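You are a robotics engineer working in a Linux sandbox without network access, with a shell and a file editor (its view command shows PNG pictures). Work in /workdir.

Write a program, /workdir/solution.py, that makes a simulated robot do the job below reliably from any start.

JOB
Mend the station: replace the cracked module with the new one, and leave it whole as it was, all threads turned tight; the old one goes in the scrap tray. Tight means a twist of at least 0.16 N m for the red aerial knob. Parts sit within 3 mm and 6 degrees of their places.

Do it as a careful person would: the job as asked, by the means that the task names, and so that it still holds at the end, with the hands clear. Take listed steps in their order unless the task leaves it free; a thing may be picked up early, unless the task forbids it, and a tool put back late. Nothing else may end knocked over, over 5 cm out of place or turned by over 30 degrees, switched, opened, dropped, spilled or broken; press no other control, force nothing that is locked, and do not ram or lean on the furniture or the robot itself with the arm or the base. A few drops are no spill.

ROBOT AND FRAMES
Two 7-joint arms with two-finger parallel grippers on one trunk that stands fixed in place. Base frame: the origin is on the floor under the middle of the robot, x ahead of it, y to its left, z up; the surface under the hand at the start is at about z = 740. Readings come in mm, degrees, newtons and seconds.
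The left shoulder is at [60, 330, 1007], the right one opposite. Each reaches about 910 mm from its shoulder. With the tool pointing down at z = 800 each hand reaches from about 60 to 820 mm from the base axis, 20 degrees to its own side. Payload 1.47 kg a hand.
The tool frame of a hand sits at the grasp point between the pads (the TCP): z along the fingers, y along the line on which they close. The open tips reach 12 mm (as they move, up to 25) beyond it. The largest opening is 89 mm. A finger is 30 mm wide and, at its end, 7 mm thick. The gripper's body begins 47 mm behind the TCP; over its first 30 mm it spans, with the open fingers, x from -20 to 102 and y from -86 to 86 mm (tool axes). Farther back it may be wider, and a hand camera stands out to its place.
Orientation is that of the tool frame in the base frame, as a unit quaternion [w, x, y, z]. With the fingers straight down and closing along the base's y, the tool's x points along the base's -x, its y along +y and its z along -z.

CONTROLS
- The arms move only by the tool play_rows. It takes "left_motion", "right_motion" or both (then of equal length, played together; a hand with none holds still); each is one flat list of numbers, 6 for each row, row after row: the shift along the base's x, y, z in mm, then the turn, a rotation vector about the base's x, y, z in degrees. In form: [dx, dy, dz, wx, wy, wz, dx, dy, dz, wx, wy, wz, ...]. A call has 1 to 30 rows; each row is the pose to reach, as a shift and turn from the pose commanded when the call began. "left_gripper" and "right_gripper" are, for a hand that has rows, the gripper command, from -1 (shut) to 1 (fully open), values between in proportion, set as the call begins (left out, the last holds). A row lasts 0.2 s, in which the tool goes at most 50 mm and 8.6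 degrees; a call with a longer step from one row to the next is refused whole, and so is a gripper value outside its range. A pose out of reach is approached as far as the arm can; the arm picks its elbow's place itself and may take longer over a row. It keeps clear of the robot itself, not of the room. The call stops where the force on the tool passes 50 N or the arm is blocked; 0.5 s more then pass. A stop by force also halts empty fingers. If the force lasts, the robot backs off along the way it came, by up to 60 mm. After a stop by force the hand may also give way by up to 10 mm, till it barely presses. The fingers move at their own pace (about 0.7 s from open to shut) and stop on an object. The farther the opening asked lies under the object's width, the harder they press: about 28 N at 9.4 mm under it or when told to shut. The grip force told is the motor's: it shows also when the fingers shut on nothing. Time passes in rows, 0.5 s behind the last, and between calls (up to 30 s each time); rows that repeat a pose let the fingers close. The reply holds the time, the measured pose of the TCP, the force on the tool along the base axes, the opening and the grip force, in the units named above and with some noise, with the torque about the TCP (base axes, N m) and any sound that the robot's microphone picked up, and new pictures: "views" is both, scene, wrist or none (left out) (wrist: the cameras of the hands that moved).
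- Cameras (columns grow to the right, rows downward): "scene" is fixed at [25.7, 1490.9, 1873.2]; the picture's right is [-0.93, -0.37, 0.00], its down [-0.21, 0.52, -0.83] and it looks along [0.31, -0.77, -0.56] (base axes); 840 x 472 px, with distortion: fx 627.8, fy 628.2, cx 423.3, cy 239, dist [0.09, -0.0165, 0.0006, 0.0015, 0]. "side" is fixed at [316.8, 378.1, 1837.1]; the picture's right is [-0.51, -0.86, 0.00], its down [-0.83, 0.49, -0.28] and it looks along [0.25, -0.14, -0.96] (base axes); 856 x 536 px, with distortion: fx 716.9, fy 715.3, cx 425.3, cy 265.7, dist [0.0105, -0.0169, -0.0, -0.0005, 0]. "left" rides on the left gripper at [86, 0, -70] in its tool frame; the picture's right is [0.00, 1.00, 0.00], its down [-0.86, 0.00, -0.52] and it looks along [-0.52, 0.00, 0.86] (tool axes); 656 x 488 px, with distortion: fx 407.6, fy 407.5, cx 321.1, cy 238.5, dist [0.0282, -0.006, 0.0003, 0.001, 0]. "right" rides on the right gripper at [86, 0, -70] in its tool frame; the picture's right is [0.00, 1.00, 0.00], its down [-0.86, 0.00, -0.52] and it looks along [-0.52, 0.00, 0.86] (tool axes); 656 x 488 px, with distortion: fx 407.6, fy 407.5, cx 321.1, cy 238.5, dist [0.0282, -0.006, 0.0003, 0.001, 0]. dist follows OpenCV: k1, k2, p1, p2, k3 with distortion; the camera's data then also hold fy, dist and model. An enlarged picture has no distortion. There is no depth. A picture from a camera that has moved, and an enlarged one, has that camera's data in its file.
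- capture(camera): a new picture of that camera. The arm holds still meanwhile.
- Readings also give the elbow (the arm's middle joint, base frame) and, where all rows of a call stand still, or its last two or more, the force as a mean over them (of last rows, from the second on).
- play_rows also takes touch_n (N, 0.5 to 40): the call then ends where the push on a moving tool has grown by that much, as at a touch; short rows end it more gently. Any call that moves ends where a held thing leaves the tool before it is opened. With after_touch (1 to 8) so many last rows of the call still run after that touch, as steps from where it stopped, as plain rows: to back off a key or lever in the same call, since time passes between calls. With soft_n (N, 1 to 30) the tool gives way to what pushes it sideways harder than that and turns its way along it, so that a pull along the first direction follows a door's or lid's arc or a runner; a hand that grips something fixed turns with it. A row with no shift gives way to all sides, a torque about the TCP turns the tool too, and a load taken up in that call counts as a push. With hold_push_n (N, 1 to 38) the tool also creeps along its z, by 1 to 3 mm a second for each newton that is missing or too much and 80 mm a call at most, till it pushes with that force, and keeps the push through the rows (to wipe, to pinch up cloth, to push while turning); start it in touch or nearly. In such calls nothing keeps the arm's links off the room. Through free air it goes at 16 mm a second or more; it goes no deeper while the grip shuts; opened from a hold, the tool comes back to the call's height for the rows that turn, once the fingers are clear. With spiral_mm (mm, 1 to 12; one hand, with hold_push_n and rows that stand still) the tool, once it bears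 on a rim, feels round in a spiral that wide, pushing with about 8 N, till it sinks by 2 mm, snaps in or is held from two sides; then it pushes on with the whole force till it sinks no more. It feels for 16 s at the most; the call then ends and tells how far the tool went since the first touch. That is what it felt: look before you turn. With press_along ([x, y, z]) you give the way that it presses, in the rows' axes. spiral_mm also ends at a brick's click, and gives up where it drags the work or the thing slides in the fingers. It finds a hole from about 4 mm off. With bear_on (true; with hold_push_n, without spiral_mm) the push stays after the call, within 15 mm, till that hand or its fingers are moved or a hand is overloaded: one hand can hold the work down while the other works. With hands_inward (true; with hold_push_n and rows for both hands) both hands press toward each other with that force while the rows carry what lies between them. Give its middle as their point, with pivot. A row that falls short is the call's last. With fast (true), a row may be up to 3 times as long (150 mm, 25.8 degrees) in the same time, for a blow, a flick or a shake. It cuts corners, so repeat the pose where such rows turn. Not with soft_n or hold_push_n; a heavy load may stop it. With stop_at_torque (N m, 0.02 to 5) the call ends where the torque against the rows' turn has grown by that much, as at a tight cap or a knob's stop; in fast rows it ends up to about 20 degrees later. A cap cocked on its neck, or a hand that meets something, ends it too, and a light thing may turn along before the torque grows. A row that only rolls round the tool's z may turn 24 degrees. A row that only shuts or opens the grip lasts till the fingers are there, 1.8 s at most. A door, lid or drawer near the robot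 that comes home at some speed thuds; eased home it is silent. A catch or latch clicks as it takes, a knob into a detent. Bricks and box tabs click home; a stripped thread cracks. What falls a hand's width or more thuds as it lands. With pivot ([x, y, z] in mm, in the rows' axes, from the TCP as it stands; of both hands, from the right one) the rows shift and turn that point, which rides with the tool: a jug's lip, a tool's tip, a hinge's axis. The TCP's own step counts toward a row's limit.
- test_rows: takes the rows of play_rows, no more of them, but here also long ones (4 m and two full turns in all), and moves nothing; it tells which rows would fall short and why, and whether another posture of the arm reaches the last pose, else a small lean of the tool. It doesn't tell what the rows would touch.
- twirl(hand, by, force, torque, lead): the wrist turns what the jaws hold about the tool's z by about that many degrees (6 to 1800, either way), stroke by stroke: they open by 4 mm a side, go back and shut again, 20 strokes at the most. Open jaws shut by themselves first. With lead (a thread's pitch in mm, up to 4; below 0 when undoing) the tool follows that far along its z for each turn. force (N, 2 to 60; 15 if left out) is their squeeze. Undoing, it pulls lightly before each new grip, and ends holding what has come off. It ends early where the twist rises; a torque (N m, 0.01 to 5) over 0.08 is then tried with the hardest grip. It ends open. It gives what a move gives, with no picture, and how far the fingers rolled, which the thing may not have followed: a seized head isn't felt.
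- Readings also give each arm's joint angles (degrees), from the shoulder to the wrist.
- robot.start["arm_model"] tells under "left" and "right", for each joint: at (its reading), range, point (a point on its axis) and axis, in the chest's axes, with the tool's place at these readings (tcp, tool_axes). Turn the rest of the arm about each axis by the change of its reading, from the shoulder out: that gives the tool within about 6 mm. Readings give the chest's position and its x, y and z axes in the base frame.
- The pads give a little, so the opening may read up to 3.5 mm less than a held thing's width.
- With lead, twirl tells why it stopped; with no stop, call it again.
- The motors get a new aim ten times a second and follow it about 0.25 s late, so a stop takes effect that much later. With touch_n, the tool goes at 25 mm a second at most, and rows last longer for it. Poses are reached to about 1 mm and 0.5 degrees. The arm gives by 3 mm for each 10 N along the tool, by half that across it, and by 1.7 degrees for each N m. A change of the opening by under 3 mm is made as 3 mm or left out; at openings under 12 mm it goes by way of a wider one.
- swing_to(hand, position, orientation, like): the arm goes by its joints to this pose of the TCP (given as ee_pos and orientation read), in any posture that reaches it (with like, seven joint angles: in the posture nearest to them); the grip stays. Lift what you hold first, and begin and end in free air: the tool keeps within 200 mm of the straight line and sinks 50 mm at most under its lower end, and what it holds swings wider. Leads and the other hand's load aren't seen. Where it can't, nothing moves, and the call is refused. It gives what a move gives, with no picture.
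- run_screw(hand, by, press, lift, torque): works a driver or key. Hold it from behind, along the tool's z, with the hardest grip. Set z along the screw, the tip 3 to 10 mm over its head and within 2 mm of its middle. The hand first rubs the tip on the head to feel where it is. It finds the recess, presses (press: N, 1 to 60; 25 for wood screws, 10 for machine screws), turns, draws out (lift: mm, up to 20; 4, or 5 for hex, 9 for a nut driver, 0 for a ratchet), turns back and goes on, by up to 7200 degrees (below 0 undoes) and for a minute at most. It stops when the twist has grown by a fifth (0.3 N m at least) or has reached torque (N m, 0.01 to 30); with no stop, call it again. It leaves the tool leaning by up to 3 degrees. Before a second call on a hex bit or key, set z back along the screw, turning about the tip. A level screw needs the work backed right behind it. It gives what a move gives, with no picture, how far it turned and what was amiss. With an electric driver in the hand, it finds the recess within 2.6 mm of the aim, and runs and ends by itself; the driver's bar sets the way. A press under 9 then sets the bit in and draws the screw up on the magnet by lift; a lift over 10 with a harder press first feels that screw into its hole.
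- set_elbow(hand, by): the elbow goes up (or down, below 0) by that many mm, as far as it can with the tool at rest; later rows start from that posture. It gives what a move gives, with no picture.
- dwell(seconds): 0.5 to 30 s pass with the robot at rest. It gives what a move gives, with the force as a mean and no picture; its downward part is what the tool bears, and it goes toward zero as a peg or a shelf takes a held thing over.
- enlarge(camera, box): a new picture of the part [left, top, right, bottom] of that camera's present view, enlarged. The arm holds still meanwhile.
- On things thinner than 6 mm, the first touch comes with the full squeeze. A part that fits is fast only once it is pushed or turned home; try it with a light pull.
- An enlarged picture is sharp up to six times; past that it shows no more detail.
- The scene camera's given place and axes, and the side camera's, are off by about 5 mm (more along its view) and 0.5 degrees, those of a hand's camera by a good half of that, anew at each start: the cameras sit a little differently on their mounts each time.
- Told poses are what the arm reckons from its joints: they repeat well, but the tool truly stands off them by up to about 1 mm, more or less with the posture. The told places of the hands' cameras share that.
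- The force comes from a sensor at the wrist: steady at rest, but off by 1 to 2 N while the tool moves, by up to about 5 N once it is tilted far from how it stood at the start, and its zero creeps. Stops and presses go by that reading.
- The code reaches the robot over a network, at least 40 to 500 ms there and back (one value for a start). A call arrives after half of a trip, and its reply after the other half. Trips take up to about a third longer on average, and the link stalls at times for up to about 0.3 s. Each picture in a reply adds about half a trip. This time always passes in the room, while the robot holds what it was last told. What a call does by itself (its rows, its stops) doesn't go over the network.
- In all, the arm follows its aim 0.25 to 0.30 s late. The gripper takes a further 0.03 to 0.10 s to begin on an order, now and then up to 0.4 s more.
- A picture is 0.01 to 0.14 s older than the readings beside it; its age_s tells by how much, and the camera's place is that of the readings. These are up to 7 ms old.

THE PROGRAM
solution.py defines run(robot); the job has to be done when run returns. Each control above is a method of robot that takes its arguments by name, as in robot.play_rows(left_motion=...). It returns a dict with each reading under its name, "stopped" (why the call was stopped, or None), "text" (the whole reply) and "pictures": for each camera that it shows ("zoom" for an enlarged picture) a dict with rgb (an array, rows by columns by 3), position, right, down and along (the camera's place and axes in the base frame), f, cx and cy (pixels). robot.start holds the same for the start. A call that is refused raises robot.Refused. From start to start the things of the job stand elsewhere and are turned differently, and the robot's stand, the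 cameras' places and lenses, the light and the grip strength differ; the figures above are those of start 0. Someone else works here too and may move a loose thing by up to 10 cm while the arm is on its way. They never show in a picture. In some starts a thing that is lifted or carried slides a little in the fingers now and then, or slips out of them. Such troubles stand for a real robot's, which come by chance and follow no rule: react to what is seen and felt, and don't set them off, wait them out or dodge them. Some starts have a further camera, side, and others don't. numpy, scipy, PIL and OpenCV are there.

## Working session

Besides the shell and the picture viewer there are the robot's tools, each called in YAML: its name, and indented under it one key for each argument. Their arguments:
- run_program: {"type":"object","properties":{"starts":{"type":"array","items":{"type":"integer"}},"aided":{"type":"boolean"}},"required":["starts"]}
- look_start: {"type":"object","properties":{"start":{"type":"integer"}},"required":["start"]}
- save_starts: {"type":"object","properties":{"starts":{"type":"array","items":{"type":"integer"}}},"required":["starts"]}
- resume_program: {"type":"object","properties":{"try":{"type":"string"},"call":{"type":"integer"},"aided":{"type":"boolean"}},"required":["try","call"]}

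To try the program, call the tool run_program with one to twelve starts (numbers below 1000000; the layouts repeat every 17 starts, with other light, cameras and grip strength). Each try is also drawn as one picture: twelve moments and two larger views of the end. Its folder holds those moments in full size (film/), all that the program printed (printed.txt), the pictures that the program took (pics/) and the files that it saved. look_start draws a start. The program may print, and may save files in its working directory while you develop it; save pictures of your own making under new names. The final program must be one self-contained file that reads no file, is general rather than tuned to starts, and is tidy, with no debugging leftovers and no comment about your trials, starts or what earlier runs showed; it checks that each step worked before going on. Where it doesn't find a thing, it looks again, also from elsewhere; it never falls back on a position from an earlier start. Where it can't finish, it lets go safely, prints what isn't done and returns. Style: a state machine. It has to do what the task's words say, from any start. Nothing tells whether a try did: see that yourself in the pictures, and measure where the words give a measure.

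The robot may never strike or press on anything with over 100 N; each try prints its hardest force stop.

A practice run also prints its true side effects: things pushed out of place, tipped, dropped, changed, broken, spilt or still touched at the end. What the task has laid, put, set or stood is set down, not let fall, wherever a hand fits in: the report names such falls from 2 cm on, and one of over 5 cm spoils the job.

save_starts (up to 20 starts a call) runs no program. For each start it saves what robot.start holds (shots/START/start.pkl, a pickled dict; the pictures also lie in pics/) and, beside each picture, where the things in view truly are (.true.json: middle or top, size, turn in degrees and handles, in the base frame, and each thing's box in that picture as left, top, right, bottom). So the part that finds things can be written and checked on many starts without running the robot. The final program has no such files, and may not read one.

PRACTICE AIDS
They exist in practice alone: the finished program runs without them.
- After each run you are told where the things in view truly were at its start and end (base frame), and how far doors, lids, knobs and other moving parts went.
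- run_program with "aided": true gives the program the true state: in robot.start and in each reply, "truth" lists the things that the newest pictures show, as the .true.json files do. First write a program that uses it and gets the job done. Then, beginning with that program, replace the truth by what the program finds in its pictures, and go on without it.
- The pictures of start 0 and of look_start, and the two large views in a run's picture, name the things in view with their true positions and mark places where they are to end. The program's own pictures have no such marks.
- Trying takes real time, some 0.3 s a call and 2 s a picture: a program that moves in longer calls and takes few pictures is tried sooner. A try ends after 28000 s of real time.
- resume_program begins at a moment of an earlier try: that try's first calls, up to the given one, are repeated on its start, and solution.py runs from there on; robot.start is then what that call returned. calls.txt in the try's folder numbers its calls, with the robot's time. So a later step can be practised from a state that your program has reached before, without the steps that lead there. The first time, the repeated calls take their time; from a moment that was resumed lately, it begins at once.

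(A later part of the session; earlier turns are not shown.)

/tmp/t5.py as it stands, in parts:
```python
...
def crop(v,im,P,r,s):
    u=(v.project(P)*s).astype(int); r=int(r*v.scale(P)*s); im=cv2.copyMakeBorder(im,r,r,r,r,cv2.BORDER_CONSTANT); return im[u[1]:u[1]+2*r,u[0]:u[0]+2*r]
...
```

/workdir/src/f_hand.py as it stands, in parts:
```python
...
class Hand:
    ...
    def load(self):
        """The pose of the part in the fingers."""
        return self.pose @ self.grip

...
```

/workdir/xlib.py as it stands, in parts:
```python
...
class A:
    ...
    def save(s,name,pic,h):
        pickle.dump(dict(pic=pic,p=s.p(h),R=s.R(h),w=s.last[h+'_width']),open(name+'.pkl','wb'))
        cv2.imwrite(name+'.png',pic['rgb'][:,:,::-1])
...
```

```bash
cd /workdir && cat src/f_hand.py src/z_dev.py
```

```text
# ----------------------------------------------------------------------------- the hands

DOWN = np.diag([-1.0, 1.0, -1.0])
PAD = np.array([0.0, 0.0, 12.0])        # the middle of the pads, in the tool frame
WIDE = 89.0
ARM_SPAN, WRIST_BACK, WRIST_ASIDE = 649.0, 247.0, 76.0
ROLL_LIMIT = 150.0                      # the last joint is kept within this angle
SIDE_STIFFNESS = 6.7
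CRUISE_Z = 1005.0                       # a hand and its load clear the whole station at this height


class Setback(Exception):
    """A step has not come out as it should."""


def hand_axes(heading, pitch=0):
    """The fingers point down, or by pitch ahead; the camera rides on the rear side."""
    return about_z(heading) @ turn([0, -pitch, 0]) @ DOWN


def heading_of(tool):
    return bearing(tool.R[:, 1]) - 90


def grasp_of(part, heading, pitch):
    """The pose of the tool in the frame of a part that it holds."""
    axes = hand_axes(heading, pitch)
    return Pose(part.hold * UP - axes @ PAD, axes)


def hull(opening):
    """Points on the outside of the fingers, the gripper's body and the camera, in the tool frame."""
    body = box_corners(np.linspace(-20, 102, 7), np.linspace(-86, 86, 9), (-47, -77))
    wrist = box_corners((-45, 0, 60, 115), (-45, 0, 45), (-100, -160, -220))
    return np.vstack([*finger_boxes(opening), body, wrist])


class Hand:
    def __init__(self, robot, side):
        self.robot, self.side, self.sign = robot, side, 1 if side == "left" else -1
        self.shoulder = np.array([60.0, 330.0 * self.sign, 1007.0])
        self.mount = ORIGIN                 # the camera's true pose in its told frame
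        self.part = self.grip = None        # what it holds, and that part's pose in the tool frame
        self.note(robot.start)
        self.unloaded = self.force

    def note(self, reply):
        w, x, y, z = reply[f"{self.side}_orientation"]
        self.pose = Pose(reply[f"{self.side}_ee_pos"], Rotation.from_quat([x, y, z, w]).as_matrix())
        self.opening = reply[f"{self.side}_width"]
        self.force = np.array(reply[f"{self.side}_wrist_force"])
        self.twist = reply[f"{self.side}_ft_torque"][2]
        self.roll = reply[f"{self.side}_joint angles"][6]

    @property
    def load(self):
        """The pose of the part in the fingers."""
        return self.pose @ self.grip

    @property
    def push(self):
        """The force that has come on the tool since it was last known to be free."""
        return self.force - self.unloaded

    # What the arm can do

    def to_wrist(self, tool):
        line = tool.p - WRIST_BACK * tool.R[:, 2] - self.shoulder
        return line - WRIST_ASIDE * unit(line - (line @ tool.R[:, 2]) * tool.R[:, 2])

    def slack(self, tool):
        """How much farther the arm could stretch."""
        return ARM_SPAN - np.linalg.norm(self.to_wrist(tool))

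    def winding(self, tool):
        """About the angle that the last joint takes for this pose."""
        return self.sign * bearing(tool.R.T @ (self.to_wrist(tool) * [1, 1, 0]))

    def within_reach(self, tool):
        while self.slack(tool) < 10 and apart(tool.p, self.shoulder) > 200:
            tool = tool.shifted(2 * unit((self.shoulder - tool.p) * [1, 1, 0]))
        return tool

    def over(self, point, winding=None):
        """The pose at this point, fingers down, that brings the last joint to about this angle."""
        winding = np.copysign(135, self.roll) if winding is None else winding
        return Pose(point, hand_axes(bearing(point - self.shoulder) + 180 + self.sign * winding))

    # Moving

    def send(self, rows, opening=None, **options):
        """Play rows; True if the touch or twist asked for has stopped them."""
        if opening is not None:
            options[f"{self.side}_gripper"] = float(np.clip(2 * opening / WIDE - 1, -1, 1))
        reply = self.robot.play_rows(**{f"{self.side}_motion": [float(v) for row in rows for v in row]}, **options)
        self.note(reply)
        if self.part and self.opening < self.part.width - 8:
            raise Setback(f"the {self.part.name} has slipped out of the fingers")
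        if reply["stopped"] and not {"touch_n", "stop_at_torque", "spiral_mm"} & set(options):
            raise Setback(f"the {self.side} arm was stopped: {reply['stopped']}")
        return bool(reply["stopped"])

    def follow(self, poses, **options):
        for first in range(0, len(poses), 20):
            rows = [[*(pose.p - self.pose.p), *turn_vector(pose.R @ self.pose.R.T)] for pose in poses[first:first + 20]]
            if self.send(rows, **options):
                return True
        if np.linalg.norm(self.pose.p - poses[-1].p) > 8:
            raise Setback(f"the {self.side} arm falls short of its aim")
        return False

    @staticmethod
    def line(start, goal, step=40.0, swing=0.0):
        """Poses from start to goal; the heading turns the way round that comes nearest to swing."""
        swing += wrap(heading_of(goal) - heading_of(start) - swing)
        lean = turn_vector(about_z(-swing) @ goal.R @ start.R.T)
        count = 1 + int(max(np.linalg.norm(goal.p - start.p) / step, (abs(swing) + np.linalg.norm(lean)) / 7.5))
        return [Pose(start.p + t * (goal.p - start.p), about_z(t * swing) @ turn(t * lean) @ start.R)
                for t in np.arange(1, count + 1) / count]

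    def move(self, goal, step=25.0, **options):
        self.follow(self.line(self.pose, goal, step), **options)

    def travel(self, goal, opening=None):
        """Go up, across and down to the goal, with the last joint turning the way that it can."""
        up, across = (self.within_reach(pose.at_height(max(pose.p[2], CRUISE_Z))) for pose in (self.pose, goal))
        goal = self.within_reach(goal)
        swing = self.sign * (self.winding(across) - self.roll)
        self.follow(self.line(self.pose, up) + self.line(up, across, swing=swing) + self.line(across, goal),
                    opening=opening)
        self.unloaded = self.force

    def withdraw(self):
        self.travel(self.over(self.shoulder + [230, 30 * self.sign, 140]))

    def feel(self, goal, force=4.0, step=4.0):
        """Go straight to the goal; True if something is touched on the way."""
        return self.follow(self.line(self.pose, goal, step), touch_n=force)

    def slide(self, goal):
        """Go up or down to the goal, yielding sideways to what rubs; False if the way is blocked."""
        for _ in range(8):
            before = self.pose.p[2]
            if not self.feel(goal):
                return True
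            if self.push[2] * np.sign(before - goal.p[2]) > 2.5 and abs(self.pose.p[2] - before) < 2:
                break
            goal = Pose([*(self.pose.p + self.push / SIDE_STIFFNESS)[:2], goal.p[2]], goal.R)
            self.move(goal.at_height(self.pose.p[2]))
        return False

    def rise(self, height):
        self.send([[0, 0, height, 0, 0, 0]] * 3)

    def spin(self, angle, rise=0.0, step=23.0, **options):
        """Turn about the vertical while rising evenly; True if the twist asked for has stopped it."""
        count = min(30, 1 + int(abs(angle) / step))
        return self.send([[0, 0, rise * t, 0, 0, angle * t] for t in np.arange(1, count + 1) / count], **options)

    # Gripping and looking

    def set_opening(self, opening):
        self.send([[0] * 6] * 2, opening=opening)

    def squeeze(self, part):
        self.unloaded = self.force
        self.set_opening(0)
        if abs(self.opening - part.width + 1) > 4:
            raise Setback(f"the fingers have not closed on the {part.name}")

    def let_go(self):
        self.part = self.grip = None
        self.set_opening(self.opening + 16)

    def view_in(self, reply):
        return View(reply["pictures"][self.side], self.pose, self.opening, self.mount)

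    def look(self):
        return self.view_in(self.robot.capture(camera=self.side))

    def look_at(self, point, distance, winding=None):
        self.travel(self.over(point + distance * UP, winding), opening=WIDE)
        return self.look()




# ======== dev only
import pickle as _pk, time as _time, traceback as _tb
np.set_printoptions(precision=2, suppress=True, linewidth=220)
_S = dict(n=0, truth={}, t=0, job=None)
_note = Hand.note
def _note2(self, reply):
    _note(self, reply); _S['t'] = reply['t']; _tr(reply)
def _tr(reply):
    for t in reply.get('truth', []) if isinstance(reply.get('truth'), list) else []:
        if 'centre' in t: _S['truth'][t['name']] = t
Hand.note = _note2
_send = Hand.send
def _send2(self, rows, opening=None, **o):
    try:
        return _send(self, rows, opening, **o)
    finally:
        r = _S['reply']; e = [l[:110] for l in r['text'].split('\n') if not l.startswith(('left_', 'right_', 'chest', 't:', 'left joints', 'right joints', 'stopped', 'truth'))]
        print(f"  #{_S['calls']} {r['t']:.0f} {self.side[0]} n{len(rows)} {np.array(rows[-1], float).round(1).tolist()} {o or ''} -> {self.pose.p} h{wrap(heading_of(self.pose)):.0f} j7 {self.roll:.0f}/{self.winding(self.pose):.0f} sl{self.slack(self.pose):.0f} w{self.opening} P{self.push} T{self.twist} {(r['stopped'] or '')[:60]} {e or ''}")
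Hand.send = _send2
_vi = Hand.view_in
def _vi2(self, reply):
    _tr(reply); v = _vi(self, reply); _S['n'] += 1; v.n = _S['n']
    _pk.dump(dict(pic=reply['pictures'][self.side], p=self.pose.p, R=self.pose.R, w=self.opening, mount=(self.mount.p, self.mount.R), truth=dict(_S['truth'])), open(f"v{v.n}.pkl", 'wb'))
    print(f"  view {v.n} (call {_S['calls']})")
    return v
Hand.view_in = _vi2
_fn = fit_near
_TN = {'stand': 'station stand', 'aerial knob': 'red aerial knob'}
def fit_near(view, body, guess, doubt, others=(), axes=np.eye(3)):
    f = _fn(view, body, guess, doubt, others, axes); part = body[0][0]
    t = _S['truth'].get(_TN.get(part.name, part.name)); err = ''
    if t:
        c = f.pose.outer((92.5 if part is STAND else 13.25 if part is RING else part.height / 2) * UP)
        err = f"TRUE d={c - t['centre']} yaw {wrap(f.pose.yaw - t['yaw'], part.period or 360):.1f} tilt {t.get('tilt')}"
    print(f"    fit v{view.n} {part.name}({len(body)}) q{f.quality:.2f} p{paint_share(view, body, f.pose)[0]:.1f} at {f.pose.p} yaw {f.pose.yaw:.1f} lean {f.pose.lean:.1f} moved {(f.pose.p - guess.p) @ axes} {turn_vector(f.pose.R @ guess.R.T) @ axes} {err}")
    return f
_cal = calibrate
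def calibrate(s, body, mount):
    m, p = _cal(s, body, mount); print('  CAL', m.p, turn_vector(m.R), p.p); return m, p
for _n in ('survey choose find_part measure_station take_off fetch_for_tray fetch_for_rod fetch_to_move park scrap thread_on check_seat unscrew start_thread screw_on turn_home tighten inspect recover give_up retire straighten stand_up loosen').split():
    if hasattr(Job, _n):
        def _w(f):
            def g(self):
                if f.__name__ != 'choose': print(f"== {f.__name__} {self.part.name if self.part else ''} t={_S['t']:.0f} call {_S['calls']}")
                return f(self)
            g.__name__ = f.__name__; return g
        setattr(Job, _n, _w(getattr(Job, _n)))
class _R:
    def __init__(s, r): s.r = r; s.start = r.start; s.Refused = r.Refused; _S['calls'] = 0
    def __getattr__(s, k):
        def f(**a):
            r = getattr(s.r, k)(**a); _S['calls'] += 1; _S['reply'] = r; return r
        return f
def run(robot):
    t = _time.time()
    try: Job(_R(robot)).run()
    except SystemExit: print('ABORT')
    except Exception: print(_tb.format_exc())
    print('END robot time', _S['t'], 'real', _time.time() - t, 'calls', _S['calls'])
```

```bash
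cd /workdir && cat src/g_job.py
```

```text
# ----------------------------------------------------------------------------- what is known of the table

HOVER = 55.0                            # how high over its goal a hand stops to look
CLEAR = 8.0                             # how far over the rod's tip a part is free of it
NUDGE = 130.0                           # how far from its last place a thing is looked for
GOOD_FIT = 0.5
IN_HAND = (8, 2.5, 8, 2, 15, 4)
LOOKOUTS = [("left", (370, 250)), ("right", (340, -200)), ("left", (420, 20)), ("left", (330, 480))]


def turns_of(part, step):
    """The turns under which a part has to be looked for."""
    return np.arange(0, part.period or 1, step)


def doubt_of(part, shift, height, lean, yaw):
    return shift, shift, height, lean, lean, yaw if part.period else 0


class Table:
    """Where the things are.  Parts on the stand are in stack, in its frame; the others in loose."""

    def __init__(self):
        self.stand = None
        self.stack = {part: Pose(part.seat * UP) for part in BROKEN}
        self.loose = {}
        self.floor = Floor()

    @property
    def top(self):
        return list(self.stack)[-1]

    @property
    def tip_z(self):
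        return self.stand.p[2] + ROD_TIP

    def station(self, without=None):
        return [(part, place) for part, place in self.stack.items() if part is not without]

    def pose(self, part):
        return self.stand @ self.stack[part] if part in self.stack else self.loose[part]

    def put(self, part, pose):
        if part in self.stack:
            self.stack[part] = Pose([0, 0, pose.p[2] - self.stand.p[2]], about_z(pose.yaw))
        else:
            self.loose[part] = pose

    def solids(self, without):
        """The shapes that may hide the given part."""
        return placed(self.station(without), self.stand)

    def posts(self, *without):
        """Everything but the given parts as upright cylinders: x, y, radius, top."""
        things = [(part, self.pose(part)) for part in [*self.stack, *self.loose] if part not in without]
        return np.array([[*pose.outer(part.height / 2 * UP)[:2], part.radius, pose.p[2] + part.height]
                         for part, pose in things])

    def clearance(self, part, tool, *without):
        """How near a hand at this pose, opened for the part, comes to other things."""
        points, posts = tool.outer(hull(part.width + 20)), self.posts(part, *without)
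        beside = np.linalg.norm(points[:, None, :2] - posts[:, :2], axis=2) - posts[:, 2]
        behind_station = np.maximum(self.stand.p[0] + 150 - points[:, 0], points[:, 2] - self.tip_z - 30)
        gaps = np.maximum(beside, points[:, None, 2] - posts[:, 3])
        return min(gaps.min(), behind_station.min(), points[48:, 2].min() - BOARD_Z)

    def free_spots(self, part, yaw, near):
        """Poses on the bare table with room for the part and the fingers, the handiest first."""
        places = self.floor.places[::3, ::3].reshape(-1, 3)
        outline = places[:, None] + part.core @ about_z(yaw).T
        room = np.minimum(self.floor.room(places) - 45, self.floor.room(outline).min(1) - 25)
        cost = np.linalg.norm((places - near)[:, :2], axis=1)
        for x, y, radius, _ in self.posts(part):
            gap = np.hypot(places[:, 0] - x, places[:, 1] - y) - radius - max(part.radius, 40)
            room = np.minimum(room, gap - 15)
        for thing in {NEW, TRAY} & set(self.loose) - {part}:
            cost += 2 * np.maximum(200 + part.radius - np.linalg.norm((places - self.loose[thing].p)[:, :2], axis=1), 0)
        cost += 6 * np.maximum(20 - room, 0)
        return (Pose(places[i], about_z(yaw)) for i in np.argsort(cost) if room[i] >= 0)


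# ----------------------------------------------------------------------------- choosing grasps and places

Aim = namedtuple("Aim", "pose lift turns inside")   # lift: how far the part must go straight up from there
Choice = namedtuple("Choice", "ease value")


def any_turn(part):
    return sorted(wrap(np.arange(0, 360, part.period or 15)), key=abs)


def ease_at(table, hand, part, tool, aim):
    """The least of the margins that a hand has at a pose; below zero it won't do."""
    return min(hand.slack(tool) - 4, hand.slack(tool.raised(aim.lift)) - 4, ROLL_LIMIT - abs(hand.winding(tool)),
               3 * (table.clearance(part, tool, *aim.inside) - 3), 20)


def best_placing(table, hand, part, grasp, aim):
    """The turn of the part at an aim that suits the hand best; it is turned no more than need be."""
    best = Choice(-np.inf, None)
    for angle in aim.turns:
        pose = aim.pose @ Pose([0, 0, 0], about_z(angle))
        ease = ease_at(table, hand, part, pose @ grasp, aim)
        if ease - (angle != 0) * min(ease / 2, 8) > best.ease:
            best = Choice(ease - (angle != 0) * min(ease / 2, 8), pose)
        if ease >= 20:
            break
    return best


def best_grasp(table, hand, part, pitches, *aims):
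    """The grasp with which a hand does best at all the aims, or None."""
    best = Choice(-np.inf, None)
    for pitch in pitches:
        for heading in part.jaws:
            grasp = grasp_of(part, heading, pitch)
            bother = pitch / 4 + abs(hand.winding(aims[0].pose @ grasp) - hand.roll) / 100
            ease = 20
            for aim in aims:
                if ease > 0 and ease - bother > best.ease:
                    ease = min(ease, best_placing(table, hand, part, grasp, aim).ease)
            if ease > 0 and ease - bother > best.ease:
                best = Choice(ease - bother, grasp)
    return best.value


# ----------------------------------------------------------------------------- the state machine

MOST_SETBACKS = 14
TIGHT, FIRM = 0.16, 0.26                # twists on the knob, N m: the least allowed, and the one aimed at


class Job:
    """Each state is a method that returns the next state, or None at the end."""

    def __init__(self, robot):
        self.robot = robot
        self.left, self.right = Hand(robot, "left"), Hand(robot, "right")
        self.hand = self.left               # the one at work; the other one rests
        self.part = None                    # the one being dealt with
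        self.table = Table()
        self.unsure = {STAND, NEW, TRAY}    # things to be looked for before going on
        self.home_yaw = {}
        self.scrapped = self.tight = False
        self.setbacks = 0

    def run(self):
        state = self.survey
        while state:
            try:
                state = state()
            except (Setback, self.robot.Refused) as trouble:
                print(f"Setback in {state.__name__}: {trouble}")
                self.setbacks += 1
                state = self.recover if self.setbacks <= MOST_SETBACKS else self.give_up

    # Deciding

    def choose(self):
        table = self.table
        if STAND in self.unsure:
            return self.measure_station
        if self.unsure:
            self.part = min(self.unsure, key=lambda part: part.name)
            return self.find_part
        if CRACKED in table.stack:
            self.part = table.top
            return self.unscrew if self.part is KNOB else self.take_off
        if not self.scrapped:
            self.part = CRACKED
            return self.fetch_for_tray
        if len(table.stack) < len(MENDED):
            self.part = MENDED[len(table.stack)]
            return self.fetch_for_rod
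        self.part = KNOB
        return self.inspect if self.tight else self.screw_on

    def here(self, part):
        """The aim of taking a part where it is."""
        pose = self.table.pose(part)
        if part in self.table.stack:
            return Aim(pose, self.table.tip_z + CLEAR - pose.p[2], [0], tuple(self.table.stack))
        return Aim(pose, HOVER, [0], ())

    def on_rod(self, part):
        pose = self.table.stand.raised(part.seat).turned(self.home_yaw.get(part, 0))
        return Aim(pose, ROD_TIP + CLEAR - part.seat, any_turn(part), tuple(self.table.stack))

    def in_tray(self):
        return Aim(Pose(self.table.loose[TRAY].outer(TRAY_FLOOR * UP)), HOVER, any_turn(CRACKED), (TRAY,))

    def use(self, hand):
        if hand is not self.hand:
            self.hand.withdraw()
            self.hand = hand
        return hand

    # Looking

    def survey(self):
        """Get a first idea of the table from the pictures at the start."""
        views = [hand.view_in(self.robot.start) for hand in (self.left, self.right)]
        for view in views:
            self.table.floor.add(view)
        stands = self.glimpse(views, self.table.station(), turns_of(ARRAY, 20))
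        self.table.stand = Pose(stands[0].p) if stands else None
        for part in (NEW, TRAY):
            for pose in self.glimpse(views, alone(part), turns_of(part, 15))[:1]:
                self.table.loose[part] = pose
        self.right.withdraw()
        return self.choose

    @staticmethod
    def glimpse(views, body, turns):
        """The likeliest places of a body anywhere on the table."""
        fits = [fit for view in views for fit in candidates(view, body, Pose([600, 100, BOARD_Z]), 480, turns)]
        return [fit.pose for fit in sorted(fits, key=lambda fit: -fit.quality)[:2]]

    def guesses(self, last, body, turns):
        """Places to look closely at: the last known one, then those that views from elsewhere suggest."""
        if last:
            yield last
        for side, (x, y) in LOOKOUTS:
            for winding in (-140, 140):
                view = self.use(getattr(self, side)).look_at(np.array([x, y, TABLE_Z]), 400, winding)
                self.table.floor.add(view)
                yield from self.glimpse([view], body, turns)

    def recognise(self, view, part, guess, doubt):
        """The pose of a loose part, if the view shows it at the guess or a little way off."""
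        body, others = alone(part), self.table.solids(part)
        fit = fit_near(view, body, guess, doubt, others)
        if fit.quality >= GOOD_FIT + 0.1 and paint_share(view, body, fit.pose)[0] >= 0.5:
            return fit.pose
        rough = candidates(view, body, Pose(guess.p).at_height(BOARD_Z - 3), NUDGE, turns_of(part, 10), others)
        fits = [fit, *(fit_near(view, body, pose, doubt_of(part, 10, 6, 22, 8), others) for pose, _ in rough[:3])]
        fits = [fit for fit in fits if fit.quality >= GOOD_FIT and paint_share(view, body, fit.pose)[0] >= 0.5]
        return max(fits, key=lambda fit: fit.quality).pose if fits else None

    def find_part(self):
        part, table = self.part, self.table
        if part in table.stack:
            self.unsure.remove(part)
            return self.choose
        for guess in self.guesses(table.loose.pop(part, None), alone(part), turns_of(part, 15)):
            view = self.use(self.left).look_at(guess.p, 150)
            pose = self.recognise(view, part, guess, doubt_of(part, 12, 6, 22, 10))
            if pose:
                table.loose[part] = pose
                self.unsure.remove(part)
                return self.choose
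        raise Setback(f"the {part.name} is not to be found")

    def fit_turns(self, view, stand):
        """The turn of each part of the station that shows one."""
        yaws = {}
        for part in (part for part in self.table.stack if part.period):
            others = placed(self.table.station(part), stand)
            doubt = (0, 0, 0, 0, 0, part.period / 2)
            yaws[part] = fit_near(view, alone(part), stand @ self.table.stack[part], doubt, others).pose.yaw
        return yaws

    def sight_station(self, view, guess, radius):
        """The stand's pose in this view, or None; the turns of its parts are brought up to date."""
        table = self.table
        turns = turns_of(ARRAY, 20) if ARRAY in table.stack and radius > 20 else [0]
        for pose, _ in candidates(view, table.station(), guess, radius, turns)[:2]:
            rough = fit_near(view, [entry for entry in table.station() if entry[0] is not ARRAY], Pose(pose.p),
                             (8, 8, 6, 0.5, 0.5, 0))
            before = dict(table.stack)
            for part, yaw in self.fit_turns(view, rough.pose).items():
                table.stack[part] = Pose(table.stack[part].p, about_z(yaw))
            fit = fit_near(view, table.station(), rough.pose, (2, 2, 2, 0.5, 0.5, 0))
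            if fit.quality >= GOOD_FIT:
                return fit.pose
            table.stack = before
        return None

    def measure_station(self):
        """Look at the station from all round, which gives its place and the camera's true mount."""
        table, hand = self.table, self.left
        for guess in self.guesses(table.stand, table.station(), turns_of(ARRAY, 20)):
            stand = self.sight_station(self.use(hand).look_at(guess.p, 290), guess, NUDGE)
            if stand:
                break
        else:
            raise Setback("the station is not to be found")
        sightings, yaws = [], []
        for winding in np.sign(hand.roll) * np.array([135, 45, -45, -135]):
            view = hand.look_at(stand.at_height(BOARD_Z).p, 265, winding)
            pose = self.sight_station(view, stand, 15)
            if pose:
                sightings.append((view, pose))
        if len(sightings) < 3:
            raise Setback("the station does not show clearly")
        hand.mount, table.stand = calibrate(sightings, table.station(), hand.mount)
        yaws = [self.fit_turns(view, table.stand) for view, _ in sightings]
        for part in yaws[0]:
            first = table.stack[part].yaw
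            yaw = first + np.median([wrap(found[part] - first, part.period) for found in yaws])
            table.stack[part] = Pose(table.stack[part].p, about_z(yaw))
            self.home_yaw.setdefault(part, yaw)
        self.unsure.remove(STAND)
        return self.choose

    def check_station(self, view):
        """Make sure that the stand is where it was measured, and follow it if it has crept."""
        table = self.table
        held = placed(alone(self.hand.part), self.hand.load) if self.hand.part else []
        fit = fit_near(view, table.station(), table.stand, (6, 6, 0, 0, 0, 0), held)
        if fit.quality < GOOD_FIT:
            self.unsure.add(STAND)
            raise Setback("the station is not as it was")
        if apart(fit.pose.p, table.stand.p) > 1.5:
            table.stand = fit.pose

    def check_grip(self, view):
        """Measure how the part sits in the fingers."""
        hand = self.hand
        doubt = IN_HAND if hand.part.period else (*IN_HAND[:5], 0)
        fit = fit_near(view, alone(hand.part), hand.load, doubt, axes=hand.pose.R)
        if fit.quality < GOOD_FIT:
            raise Setback(f"the {hand.part.name} has shifted in the fingers")
        hand.grip = hand.pose.inverse() @ fit.pose

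    # Taking things up

    def reach_for(self, part, grasp):
        """Put the open fingers round a part; False if it turns out to be somewhere else."""
        hand, table = self.hand, self.table
        expected = table.pose(part)
        height = table.tip_z + 35 - (expected @ grasp).p[2] if part in table.stack else 0
        hand.travel((expected @ grasp).raised(max(HOVER, height)), opening=WIDE)
        view = hand.look()
        if part in table.stack:
            self.check_station(view)
        else:
            pose = self.recognise(view, part, expected, doubt_of(part, 10, 2, 3, 8))
            if not pose:
                self.unsure.add(part)
                raise Setback(f"the {part.name} is not where it was")
            table.loose[part] = pose
            if apart(pose.p, expected.p) > 12 or abs(wrap(pose.yaw - expected.yaw)) > 15:
                return False
        goal = table.pose(part) @ grasp
        hand.move(hand.within_reach(goal.raised(part.height + 15)), opening=part.width + 20)
        hand.unloaded = hand.force
        if hand.feel(goal, force=5, step=5):
            raise Setback(f"the fingers have met something on the way to the {part.name}")
        return True

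    def take(self, part):
        """Grip the part between the fingers and lift it clear."""
        hand, table = self.hand, self.table
        hand.squeeze(part)
        hand.part, hand.grip = part, hand.pose.inverse() @ table.pose(part)
        hand.grip.p[1] -= hand.grip.outer(part.hold * UP)[1]
        if part not in table.stack:
            del table.loose[part]
            hand.move(hand.within_reach(hand.pose.raised(HOVER)), step=15)
        elif hand.slide(hand.pose.raised(self.here(part).lift)):
            del table.stack[part]
        else:
            raise Setback(f"the {part.name} does not come off the rod")

    def take_off(self):
        hand, part = self.use(self.left), self.part
        aims = [[self.here(part), self.in_tray()]] if part is CRACKED else []
        for wanted in aims + [[self.here(part)]]:
            grasp = best_grasp(self.table, hand, part, part.pitches, *wanted)
            if grasp:
                self.reach_for(part, grasp)
                self.take(part)
                return self.scrap if len(wanted) > 1 else self.park
        raise Setback(f"the {part.name} is out of reach")

    def fetch_for_tray(self):
        for hand in (self.left, self.right):
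            grasp = best_grasp(self.table, hand, CRACKED, (0,), self.here(CRACKED), self.in_tray())
            if grasp:
                self.use(hand)
                return self.pick_up(grasp, self.scrap)
        return self.fetch_to_move

    def fetch_for_rod(self):
        part = self.part
        grasp = best_grasp(self.table, self.left, part, part.pitches, self.here(part), self.on_rod(part))
        if not grasp:
            return self.fetch_to_move
        self.use(self.left)
        return self.pick_up(grasp, self.thread_on)

    def fetch_to_move(self):
        """Take a part up from above, to set it down where it can be taken as it is needed."""
        for hand in (self.left, self.right):
            grasp = best_grasp(self.table, hand, self.part, (0,), self.here(self.part))
            if grasp:
                self.use(hand)
                return self.pick_up(grasp, self.park)
        raise Setback(f"no hand can get at the {self.part.name}")

    def pick_up(self, grasp, next_state):
        if not self.reach_for(self.part, grasp):
            return self.choose
        self.take(self.part)
        return next_state

    # Setting things down

    def handy(self, part, spot):
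        """Whether a part parked here could be taken on to where it has to go."""
        there = Aim(spot, HOVER, [0], ())
        if part is CRACKED:
            return any(best_grasp(self.table, hand, part, (0,), there, self.in_tray()) for hand in (self.left, self.right))
        return best_grasp(self.table, self.left, part, part.pitches, there) is not None

    def lower(self, goal, leeway):
        """Stand the part on what lies within leeway of the goal's height, and let go."""
        hand, part = self.hand, self.hand.part
        tool = goal @ hand.grip.inverse()
        hand.move(tool.raised(leeway + 30))
        hand.unloaded = hand.force
        hand.feel(tool.raised(leeway + 2), force=3, step=5)
        touched = not hand.slide(tool.raised(-leeway - 4))
        if not touched or hand.load.p[2] > goal.p[2] + leeway:
            raise Setback(f"the {part.name} has not come to stand where it should")
        self.table.loose[part] = Pose(hand.load.p, about_z(hand.load.yaw))
        hand.let_go()
        hand.move(hand.within_reach(hand.pose.raised(HOVER)))

    def park(self):
        hand, table, part = self.hand, self.table, self.hand.part
        near = table.loose[TRAY].p if part is CRACKED else table.stand.p
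        for spot in table.free_spots(part, hand.load.yaw, near):
            aim = Aim(spot, HOVER, [0] if part.period else any_turn(part), ())
            if hand.slack(spot @ hand.grip.inverse()) < -100:
                continue
            ease, goal = best_placing(table, hand, part, hand.grip.inverse(), aim)
            if ease >= 10 and self.handy(part, goal):
                break
        else:
            raise Setback(f"there is no room to put the {part.name} down")
        hand.travel((goal @ hand.grip.inverse()).raised(HOVER))
        self.check_grip(hand.look())
        self.lower(goal, 7)
        return self.choose

    def scrap(self):
        hand, table = self.hand, self.table
        for _ in range(3):
            ease, goal = best_placing(table, hand, CRACKED, hand.grip.inverse(), self.in_tray())
            if ease < 0:
                return self.park
            hand.travel((goal @ hand.grip.inverse()).raised(HOVER + 30))
            view = hand.look()
            self.check_grip(view)
            tray = self.recognise(view, TRAY, table.loose[TRAY], doubt_of(TRAY, 8, 2, 2, 5))
            if not tray:
                break
            moved, table.loose[TRAY] = apart(tray.p, table.loose[TRAY].p), tray
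            if moved < 12:
                self.lower(Pose(self.in_tray().pose.p, goal.R), 7)
                self.scrapped = True
                return self.choose
        self.unsure.add(TRAY)
        return self.park

    def thread_on(self):
        """Put the part in the hand on the rod, and lower it to its seat."""
        hand, table, part = self.left, self.table, self.part
        end = ROD_TIP - 1 if part is KNOB else part.seat
        for attempt in range(3):
            aim = self.on_rod(part)
            if part is KNOB:
                start = hand.over(aim.pose.p, ROLL_LIMIT - 10)
                aim = aim._replace(pose=aim.pose.turned(wrap(hand.load.yaw + heading_of(start) - heading_of(hand.pose))))
            ease, goal = best_placing(table, hand, part, hand.grip.inverse(), aim)
            if ease < -3:
                return self.park
            hand.travel(goal.at_height(table.tip_z + 25) @ hand.grip.inverse())
            view = hand.look()
            self.check_grip(view)
            if part is not ARRAY:
                self.check_station(view)
            tool = Pose(table.stand.p, goal.R) @ hand.grip.inverse()
            if part is KNOB and np.linalg.norm(tool.R[:2, 2]) > 0.07:
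                return self.park
            hand.move(tool.raised(ROD_TIP + 5))
            hand.unloaded = hand.force
            hand.slide(tool.raised(end - 4))
            if hand.load.p[2] < table.stand.p[2] + end + (1 if part is KNOB else 3):
                break
            hand.slide(hand.pose.raised(table.tip_z + CLEAR - hand.load.p[2]))
        else:
            self.unsure.add(STAND)
            return self.park
        if part is KNOB:
            return self.start_thread
        table.stack[part] = Pose(part.seat * UP, about_z(hand.load.yaw))
        hand.let_go()
        return self.check_seat

    def check_seat(self):
        hand = self.left
        hand.move(hand.within_reach(hand.pose.at_height(self.table.tip_z + 45)))
        hand.set_opening(WIDE)
        self.check_station(hand.look())
        return self.choose

    # The knob

    def knob_is_on(self):
        """Pull lightly at the knob in the fingers; if the thread holds it, ease off again."""
        hand = self.left
        start = hand.pose.p[2]
        for _ in range(4):
            hand.rise(1.0)
            if hand.push[2] < -2.0:
                hand.rise(start - hand.pose.p[2])
                return True
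        return False

    def grip_knob(self, winding):
        """Open, turn the hand back to this winding, and take a new grip."""
        hand, place = self.left, self.table.pose(KNOB)
        hand.set_opening(KNOB.width + 12)
        hand.spin(winding - hand.roll, rise=(place @ grasp_of(KNOB, 0, 0)).p[2] - hand.pose.p[2])
        hand.squeeze(KNOB)

    def turn_knob(self, angle, **options):
        """Turn the knob in the fingers, following its thread; True if it has come tight."""
        hand, table = self.left, self.table
        before = hand.roll
        stopped = hand.spin(angle, rise=PITCH * angle / 360, **options)
        height = np.clip(table.stack[KNOB].p[2] + PITCH * (hand.roll - before) / 360, KNOB.seat, ROD_TIP - 1)
        table.stack[KNOB] = Pose(height * UP)
        return stopped

    def reach_for_knob(self, winding):
        hand = self.use(self.left)
        place = self.table.pose(KNOB)
        self.reach_for(KNOB, grasp_of(KNOB, heading_of(hand.over(place.p, winding)) - place.yaw, 0))

    def unscrew(self):
        hand = self.left
        self.reach_for_knob(-ROLL_LIMIT + 10)
        for _ in range(13):
            self.grip_knob(-ROLL_LIMIT)
            self.turn_knob(ROLL_LIMIT - hand.roll)
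            if not self.knob_is_on():
                break
        else:
            raise Setback("the knob does not come off")
        del self.table.stack[KNOB]
        hand.part, hand.grip = KNOB, grasp_of(KNOB, 0, 0).inverse()
        hand.move(hand.pose.raised(CLEAR))
        return self.park

    def start_thread(self):
        """Turn the knob, pressed lightly on the rod's tip, until the thread has caught it."""
        hand = self.left
        for _ in range(3):
            hand.rise((hand.push[2] - 4) * 0.3)
            hand.spin(-ROLL_LIMIT - hand.roll, rise=-PITCH * (ROLL_LIMIT + hand.roll) / 360)
            height = hand.load.p[2] - self.table.stand.p[2]
            hand.rise(hand.push[2] * 0.3)
            if self.knob_is_on():
                self.table.stack[KNOB] = Pose(min(height, ROD_TIP - 2) * UP)
                hand.let_go()
                return self.turn_home
            hand.spin(ROLL_LIMIT - hand.roll)
            hand.slide(hand.pose.raised(-8))
        raise Setback("the knob's thread does not catch")

    def screw_on(self):
        self.reach_for_knob(ROLL_LIMIT - 10)
        return self.turn_home

    def turn_home(self):
        hand = self.left
        for _ in range(13):
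            self.grip_knob(ROLL_LIMIT)
            nearly = self.table.stack[KNOB].p[2] < KNOB.seat + 3
            if self.turn_knob(-ROLL_LIMIT - hand.roll, step=10 if nearly else 23, stop_at_torque=0.1):
                return self.tighten
        raise Setback("the knob does not come home")

    def tighten(self):
        """Turn on in small steps until the twist is well over what is asked."""
        hand = self.left
        self.table.stack[KNOB] = Pose(KNOB.seat * UP)
        if hand.roll < -60:
            self.grip_knob(0)
        twists = []
        while len(twists) < 25 and max(twists, default=0) < FIRM:
            hand.send([[0, 0, 0, 0, 0, -3]] * 3)
            twists.append(hand.twist)
            if len(twists) > 4 and twists[-1] > TIGHT + 0.03 and twists[-1] < twists[-4] + 0.01:
                break
        self.tight = max(twists) > TIGHT + 0.03
        print(f"The knob is turned to {max(twists):.2f} N m")
        if not self.tight:
            return self.turn_home
        hand.let_go()
        return self.check_seat

    # Ending

    def inspect(self):
        return self.retire

    def recover(self):
        raise SystemExit

    def give_up(self):
        return None

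    def retire(self):
        self.hand.withdraw()
        print("The station is mended")
        return None


def run(robot):
    Job(robot).run()
```

View /workdir/runs/014_start0/film.png

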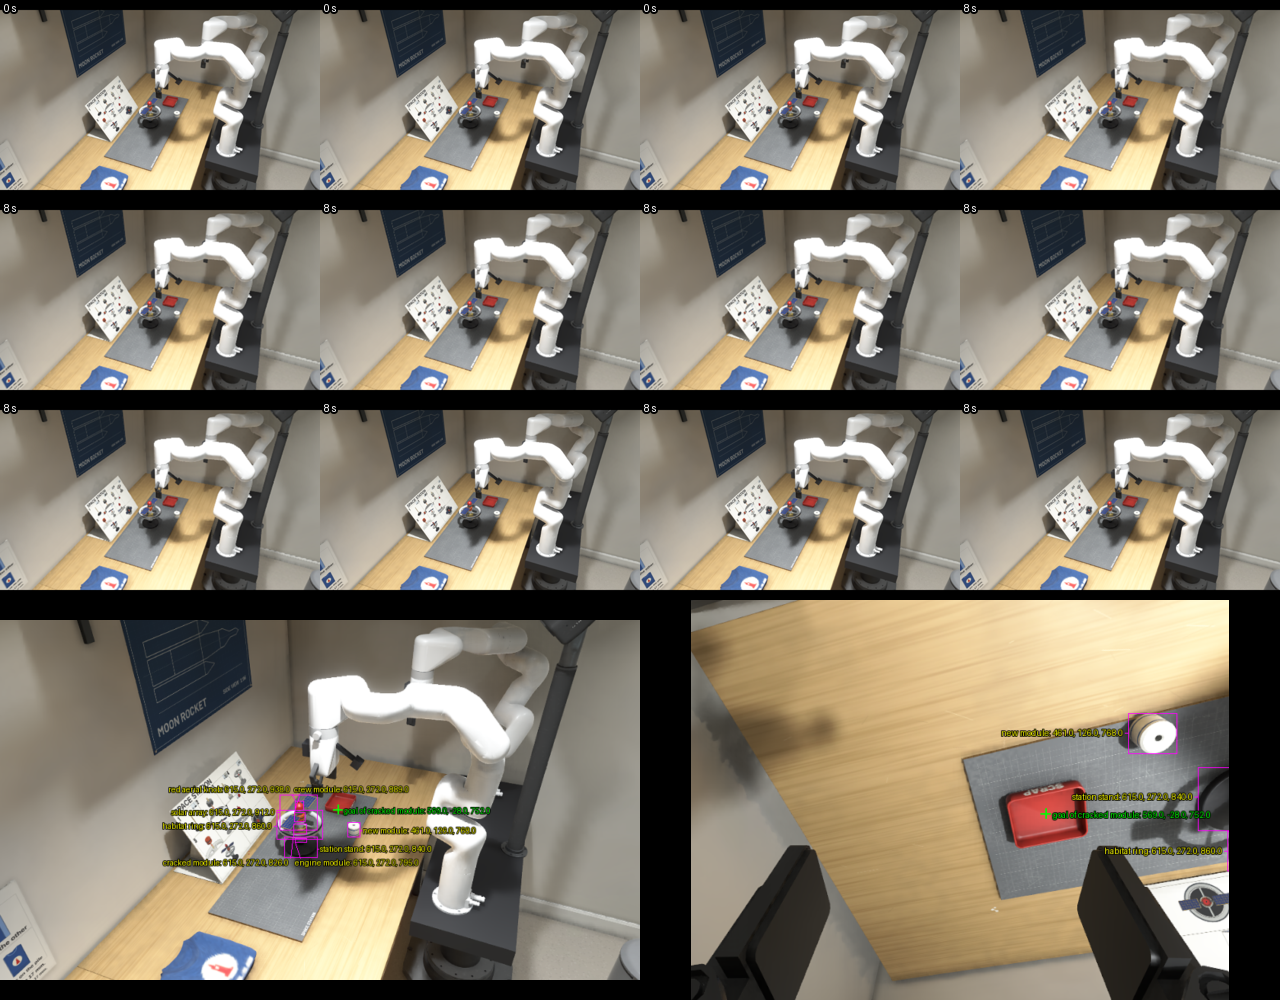

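```bash
cd /workdir && ls runs/014_start0 runs/014_start0/film runs/013_start0; cat runs/014_start0/printed.txt; cat runs/014_start0/calls.txt | cut -c1-600; echo; cat runs/013_start0/printed.txt; cat runs/013_start0/calls.txt | cut -c1-600
```

```text
runs/013_start0:
calls.txt
film
film.png
pics
printed.txt
solution.py
v1.pkl
v2.pkl

runs/014_start0:
calls.txt
film
film.png
pics
printed.txt
solution.py
v1.pkl
v2.pkl

runs/014_start0/film:
00_0s.png
01_0s.png
02_0s.png
03_8s.png
04_8s.png
05_8s.png
06_8s.png
07_8s.png
08_8s.png
09_8s.png
10_8s.png
11_8s.png
== survey  t=0 call 0
  view 1 (call 0)
  view 2 (call 0)
  #1 8 r n11 [-28.8, -329.1, 3.2, 0.0, 0.0, -52.4]  -> [ 311.9 -118.4 1143.4] h-14 j7 -126/-126 sl189 w88.9 P[0.  0.1 0. ] T0.0 stopped in row 5 (right hand): the arm was blocked (forearm  ['the right forearm leant on something, up to 21 N', 'stops so far: 1']
Setback in survey: the right arm was stopped: stopped in row 5 (right hand): the arm was blocked (forearm on something outside); the commanded pose is now the measured one
== recover  t=8 call 1
ABORT
END robot time 7.9 real 8.98784852027893 calls 1
1 7.9 s play_rows

== survey  t=0 call 0
  view 1 (call 0)
  view 2 (call 0)
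  #1 11 r n20 [-12.7, -145.4, 1.4, -0.0, -0.0, -141.4]  -> [ 306.3 -176.5 1144.2] h-141 j7 -14/-6 sl209 w88.9 P[ 0.2  0.5 -0.3] T0.0  
  #2 16 r n20 [-13.6, -152.9, 2.5, -0.0, -0.2, -148.8]  -> [ 292.4 -329.5 1147.5] h70 j7 91/111 sl232 w88.9 P[-0.3  0.1  0. ] T-0.01  
  #3 18 r n5 [-2.4, -30.5, -0.5, 0.2, 0.2, -29.8]  -> [ 290.6 -359.6 1146.9] h40 j7 111/133 sl231 w88.9 P[-0.2  0.2  0.1] T0.0  
== measure_station  t=18 call 3
  #4 20 l n10 [183.8, -205.4, -144.7, 0.0, 0.0, -51.3]  -> [ 621.2  267.4 1037. ] h-51 j7 148/135 sl86 w88.9 P[-0.2 -0.2  0.2] T0.0  
Traceback (most recent call last):
  File "solution.py", line 1423, in run
    try: Job(_R(robot)).run()
         ~~~~~~~~~~~~~~~~~~^^
  File "solution.py", line 892, in run
    state = state()
  File "solution.py", line 1412, in g
    return f(self)
  File "solution.py", line 1024, in measure_station
    stand = self.sight_station(self.use(hand).look_at(guess.p, 290), guess, NUDGE)
                               ~~~~~~~~~~~~~~~~~~~~~~^^^^^^^^^^^^^^
  File "solution.py", line 739, in look_at
    return self.look()
           ~~~~~~~~~^^
  File "solution.py", line 734, in look
    return self.view_in(self.robot.capture(camera=self.side))
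           ~~~~~~~~~~~~^^^^^^^^^^^^^^^^^^^^^^^^^^^^^^^^^^^^^^
  File "solution.py", line 1389, in _vi2
    v = _vi(self, reply); _S['n'] += 1; v.n = _S['n']
  File "solution.py", line 730, in view_in
    self.note(reply)
    ~~~~~~~~~^^^^^^^
  File "solution.py", line 1375, in _note2
    _note(self, reply); _S['t'] = reply['t']
    ~~~~~^^^^^^^^^^^^^
  File "solution.py", line 606, in note
    w, x, y, z = reply[f"{self.side}_orientation"]
                 ~~~~~^^^^^^^^^^^^^^^^^^^^^^^^^^^^
KeyError: 'left_orientation'

END robot time 20.5 real 14.79547905921936 calls 5
1 10.8 s play_rows
2 15.6 s play_rows
3 17.5 s play_rows
4 20.5 s play_rows
5 20.8 s capture
```

```bash
cd /workdir && python3 -c "
from PIL import Image
a=Image.open('runs/014_start0/film/00_0s.png');b=Image.open('runs/014_start0/film/11_8s.png');print(a.size)
import glob
c=Image.open(sorted(glob.glob('runs/013_start0/film/*'))[-1])
W,H=a.size
box=(int(W*.4),0,W,int(H*.75))
ims=[i.crop(box).resize((int((box[2]-box[0])*1.4),int(box[3]*1.4)),Image.LANCZOS) for i in (a,b,c)]
o=Image.new('RGB',(sum(i.width for i in ims),ims[0].height))
x=0
for i in ims:o.paste(i,(x,0));x+=i.width
o.save('v/blk.png');print(o.size)
import pickle
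s=pickle.load(open('shots/0/start.pkl','rb'))
import pprint;pprint.pprint(s['arm_model']['right'])
print([k for k in s])
"
```

```text
(640, 400)
(1611, 420)
{'at': [44.03, -14.18, 4.2, 102.63, 1.03, 91.55, -131.88],
 'axis': [[0.0, 0.0, 1.0],
          [-0.695, 0.719, 0.0],
          [-0.1762, -0.1703, 0.9695],
          [-0.7442, 0.6677, -0.0179],
          [0.6672, 0.7444, 0.0265],
          [-0.7447, 0.6674, 0.0001],
          [-0.0005, -0.0003, -1.0]],
 'point': [[60.0, -330.0, 0.0],
           [60.0, -330.0, 0.0],
           [8.4, -379.9, 284.1],
           [42.2, -341.8, 296.9],
           [268.3, -87.5, 383.4],
           [268.3, -87.5, 383.4],
           [319.0, -30.9, 286.4]],
 'range': [[-175.0, 175.0],
           [-116.0, 118.0],
           [-175.0, 175.0],
           [-3.0, 181.0],
           [-175.0, 175.0],
           [-95.0, 178.0],
           [-175.0, 175.0]],
 'slides': [False, False, False, False, False, False, False],
 'tcp': [318.9, -31.0, 136.6],
 'tool_axes': [[-1.0, -0.0002, 0.0005],
               [-0.0002, 1.0, -0.0003],
               [-0.0005, -0.0003, -1.0]]}
['stopped', 'text', 't', 'left_ee_pos', 'left_orientation', 'left_wrist_force', 'left_ft_torque', 'left_width', 'left_gripper_force', 'left_joint angles', 'left_elbow', 'right_ee_pos', 'right_orientation', 'right_wrist_force', 'right_ft_torque', 'right_width', 'right_gripper_force', 'right_joint angles', 'right_elbow', 'chest position', 'chest axes', 'pictures', 'arm_model']
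```

View /workdir/v/blk.png

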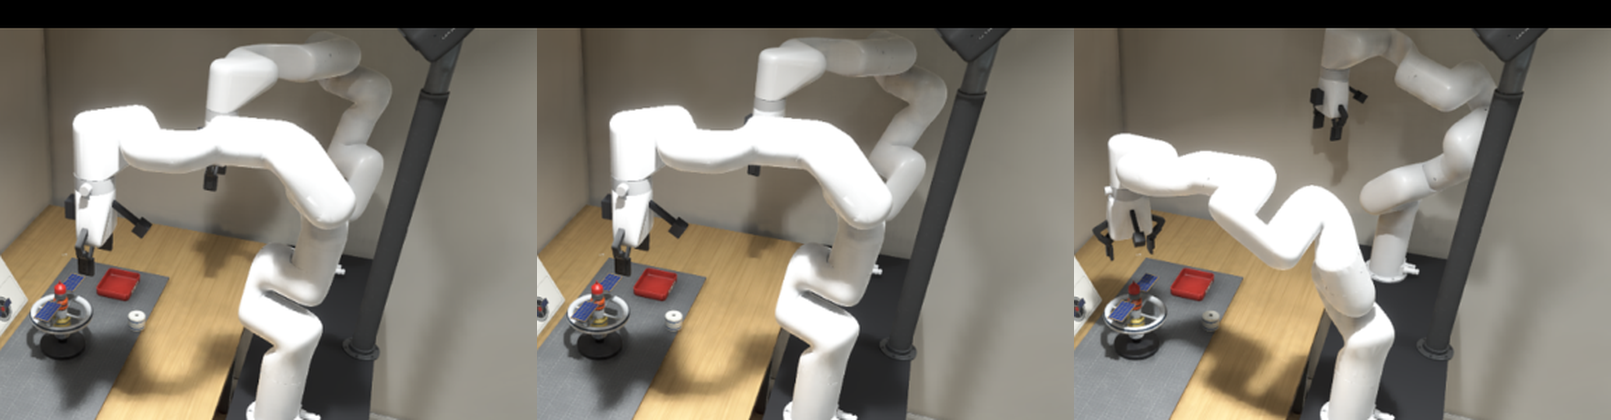

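```bash
cd /workdir && cat > solution.py <<'EOF'
import numpy as np
def run(robot):
    s=robot.start
    for k in ('right_ee_pos','right_joint angles','right_elbow','left_elbow'): print(k,s[k])
    robot.capture(camera='side'); robot.capture(camera='scene')
EOF
```

```text
(no output)
```

resume_program:
  try: "014_start0"
  call: 1
  aided: true

```text
start 0: the program ran to its end; ended at 9 s after 2 calls; force stops 0; side effects: none; picture: runs/015_start0/film.png
truly, at the start (base frame, mm): station stand middle [615.0, 272.0, 840.0], turned -93.0 degrees; engine module middle [615.0, 272.0, 795.0], turned -93.0 degrees; new module middle [461.0, 126.0, 768.0], turned -102.0 degrees; habitat ring middle [615.0, 272.0, 860.0], turned -93.0 degrees; crew module middle [615.0, 272.0, 889.0], turned -93.0 degrees; solar array middle [615.0, 272.0, 912.0], turned -93.0 degrees; red aerial knob middle [615.0, 272.0, 938.0], turned -93.0 degrees; cracked module middle [615.0, 272.0, 826.0], turned -93.0 degrees; scrap tray top [569.0, -28.0, 752.0], turned -89.0 degrees
truly, at the end (base frame, mm): station stand middle [615.0, 272.0, 840.0], turned -93.0 degrees; engine module middle [615.0, 272.0, 795.0], turned -93.0 degrees; new module middle [461.0, 126.0, 768.0], turned -102.0 degrees; habitat ring middle [615.0, 272.0, 860.0], turned -93.0 degrees; crew module middle [615.0, 272.0, 889.0], turned -93.0 degrees; solar array middle [615.0, 272.0, 912.0], turned -93.0 degrees; red aerial knob middle [615.0, 272.0, 938.0], turned -93.0 degrees; cracked module middle [615.0, 272.0, 826.0], turned -93.0 degrees; scrap tray top [569.0, -28.0, 752.0], turned -89.0 degrees
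right_ee_pos [311.9, -118.4, 1143.4]
right_joint angles [39.4, -26.6, 0.4, 113.2, 0.2, 93.5, -126.0]
right_elbow [-4.7, -383.0, 1292.0]
left_elbow [76.0, 295.1, 1301.8]
```

```bash
cd /workdir && ls runs/015_start0/pics; python3 - <<'EOF'
from PIL import Image
import glob
fs=sorted(glob.glob('runs/015_start0/pics/*.png'));print(fs)
ims=[Image.open(f) for f in fs if 'side' in f or 'scene' in f][-2:]
o=Image.new('RGB',(sum(i.width for i in ims),max(i.height for i in ims)))
x=0
for i in ims:o.paste(i,(x,0));x+=i.width
o.save('v/blk.png')
EOF
```

```text
003_side.json
003_side.png
004_scene.json
004_scene.png
['runs/015_start0/pics/003_side.png', 'runs/015_start0/pics/004_scene.png']
```

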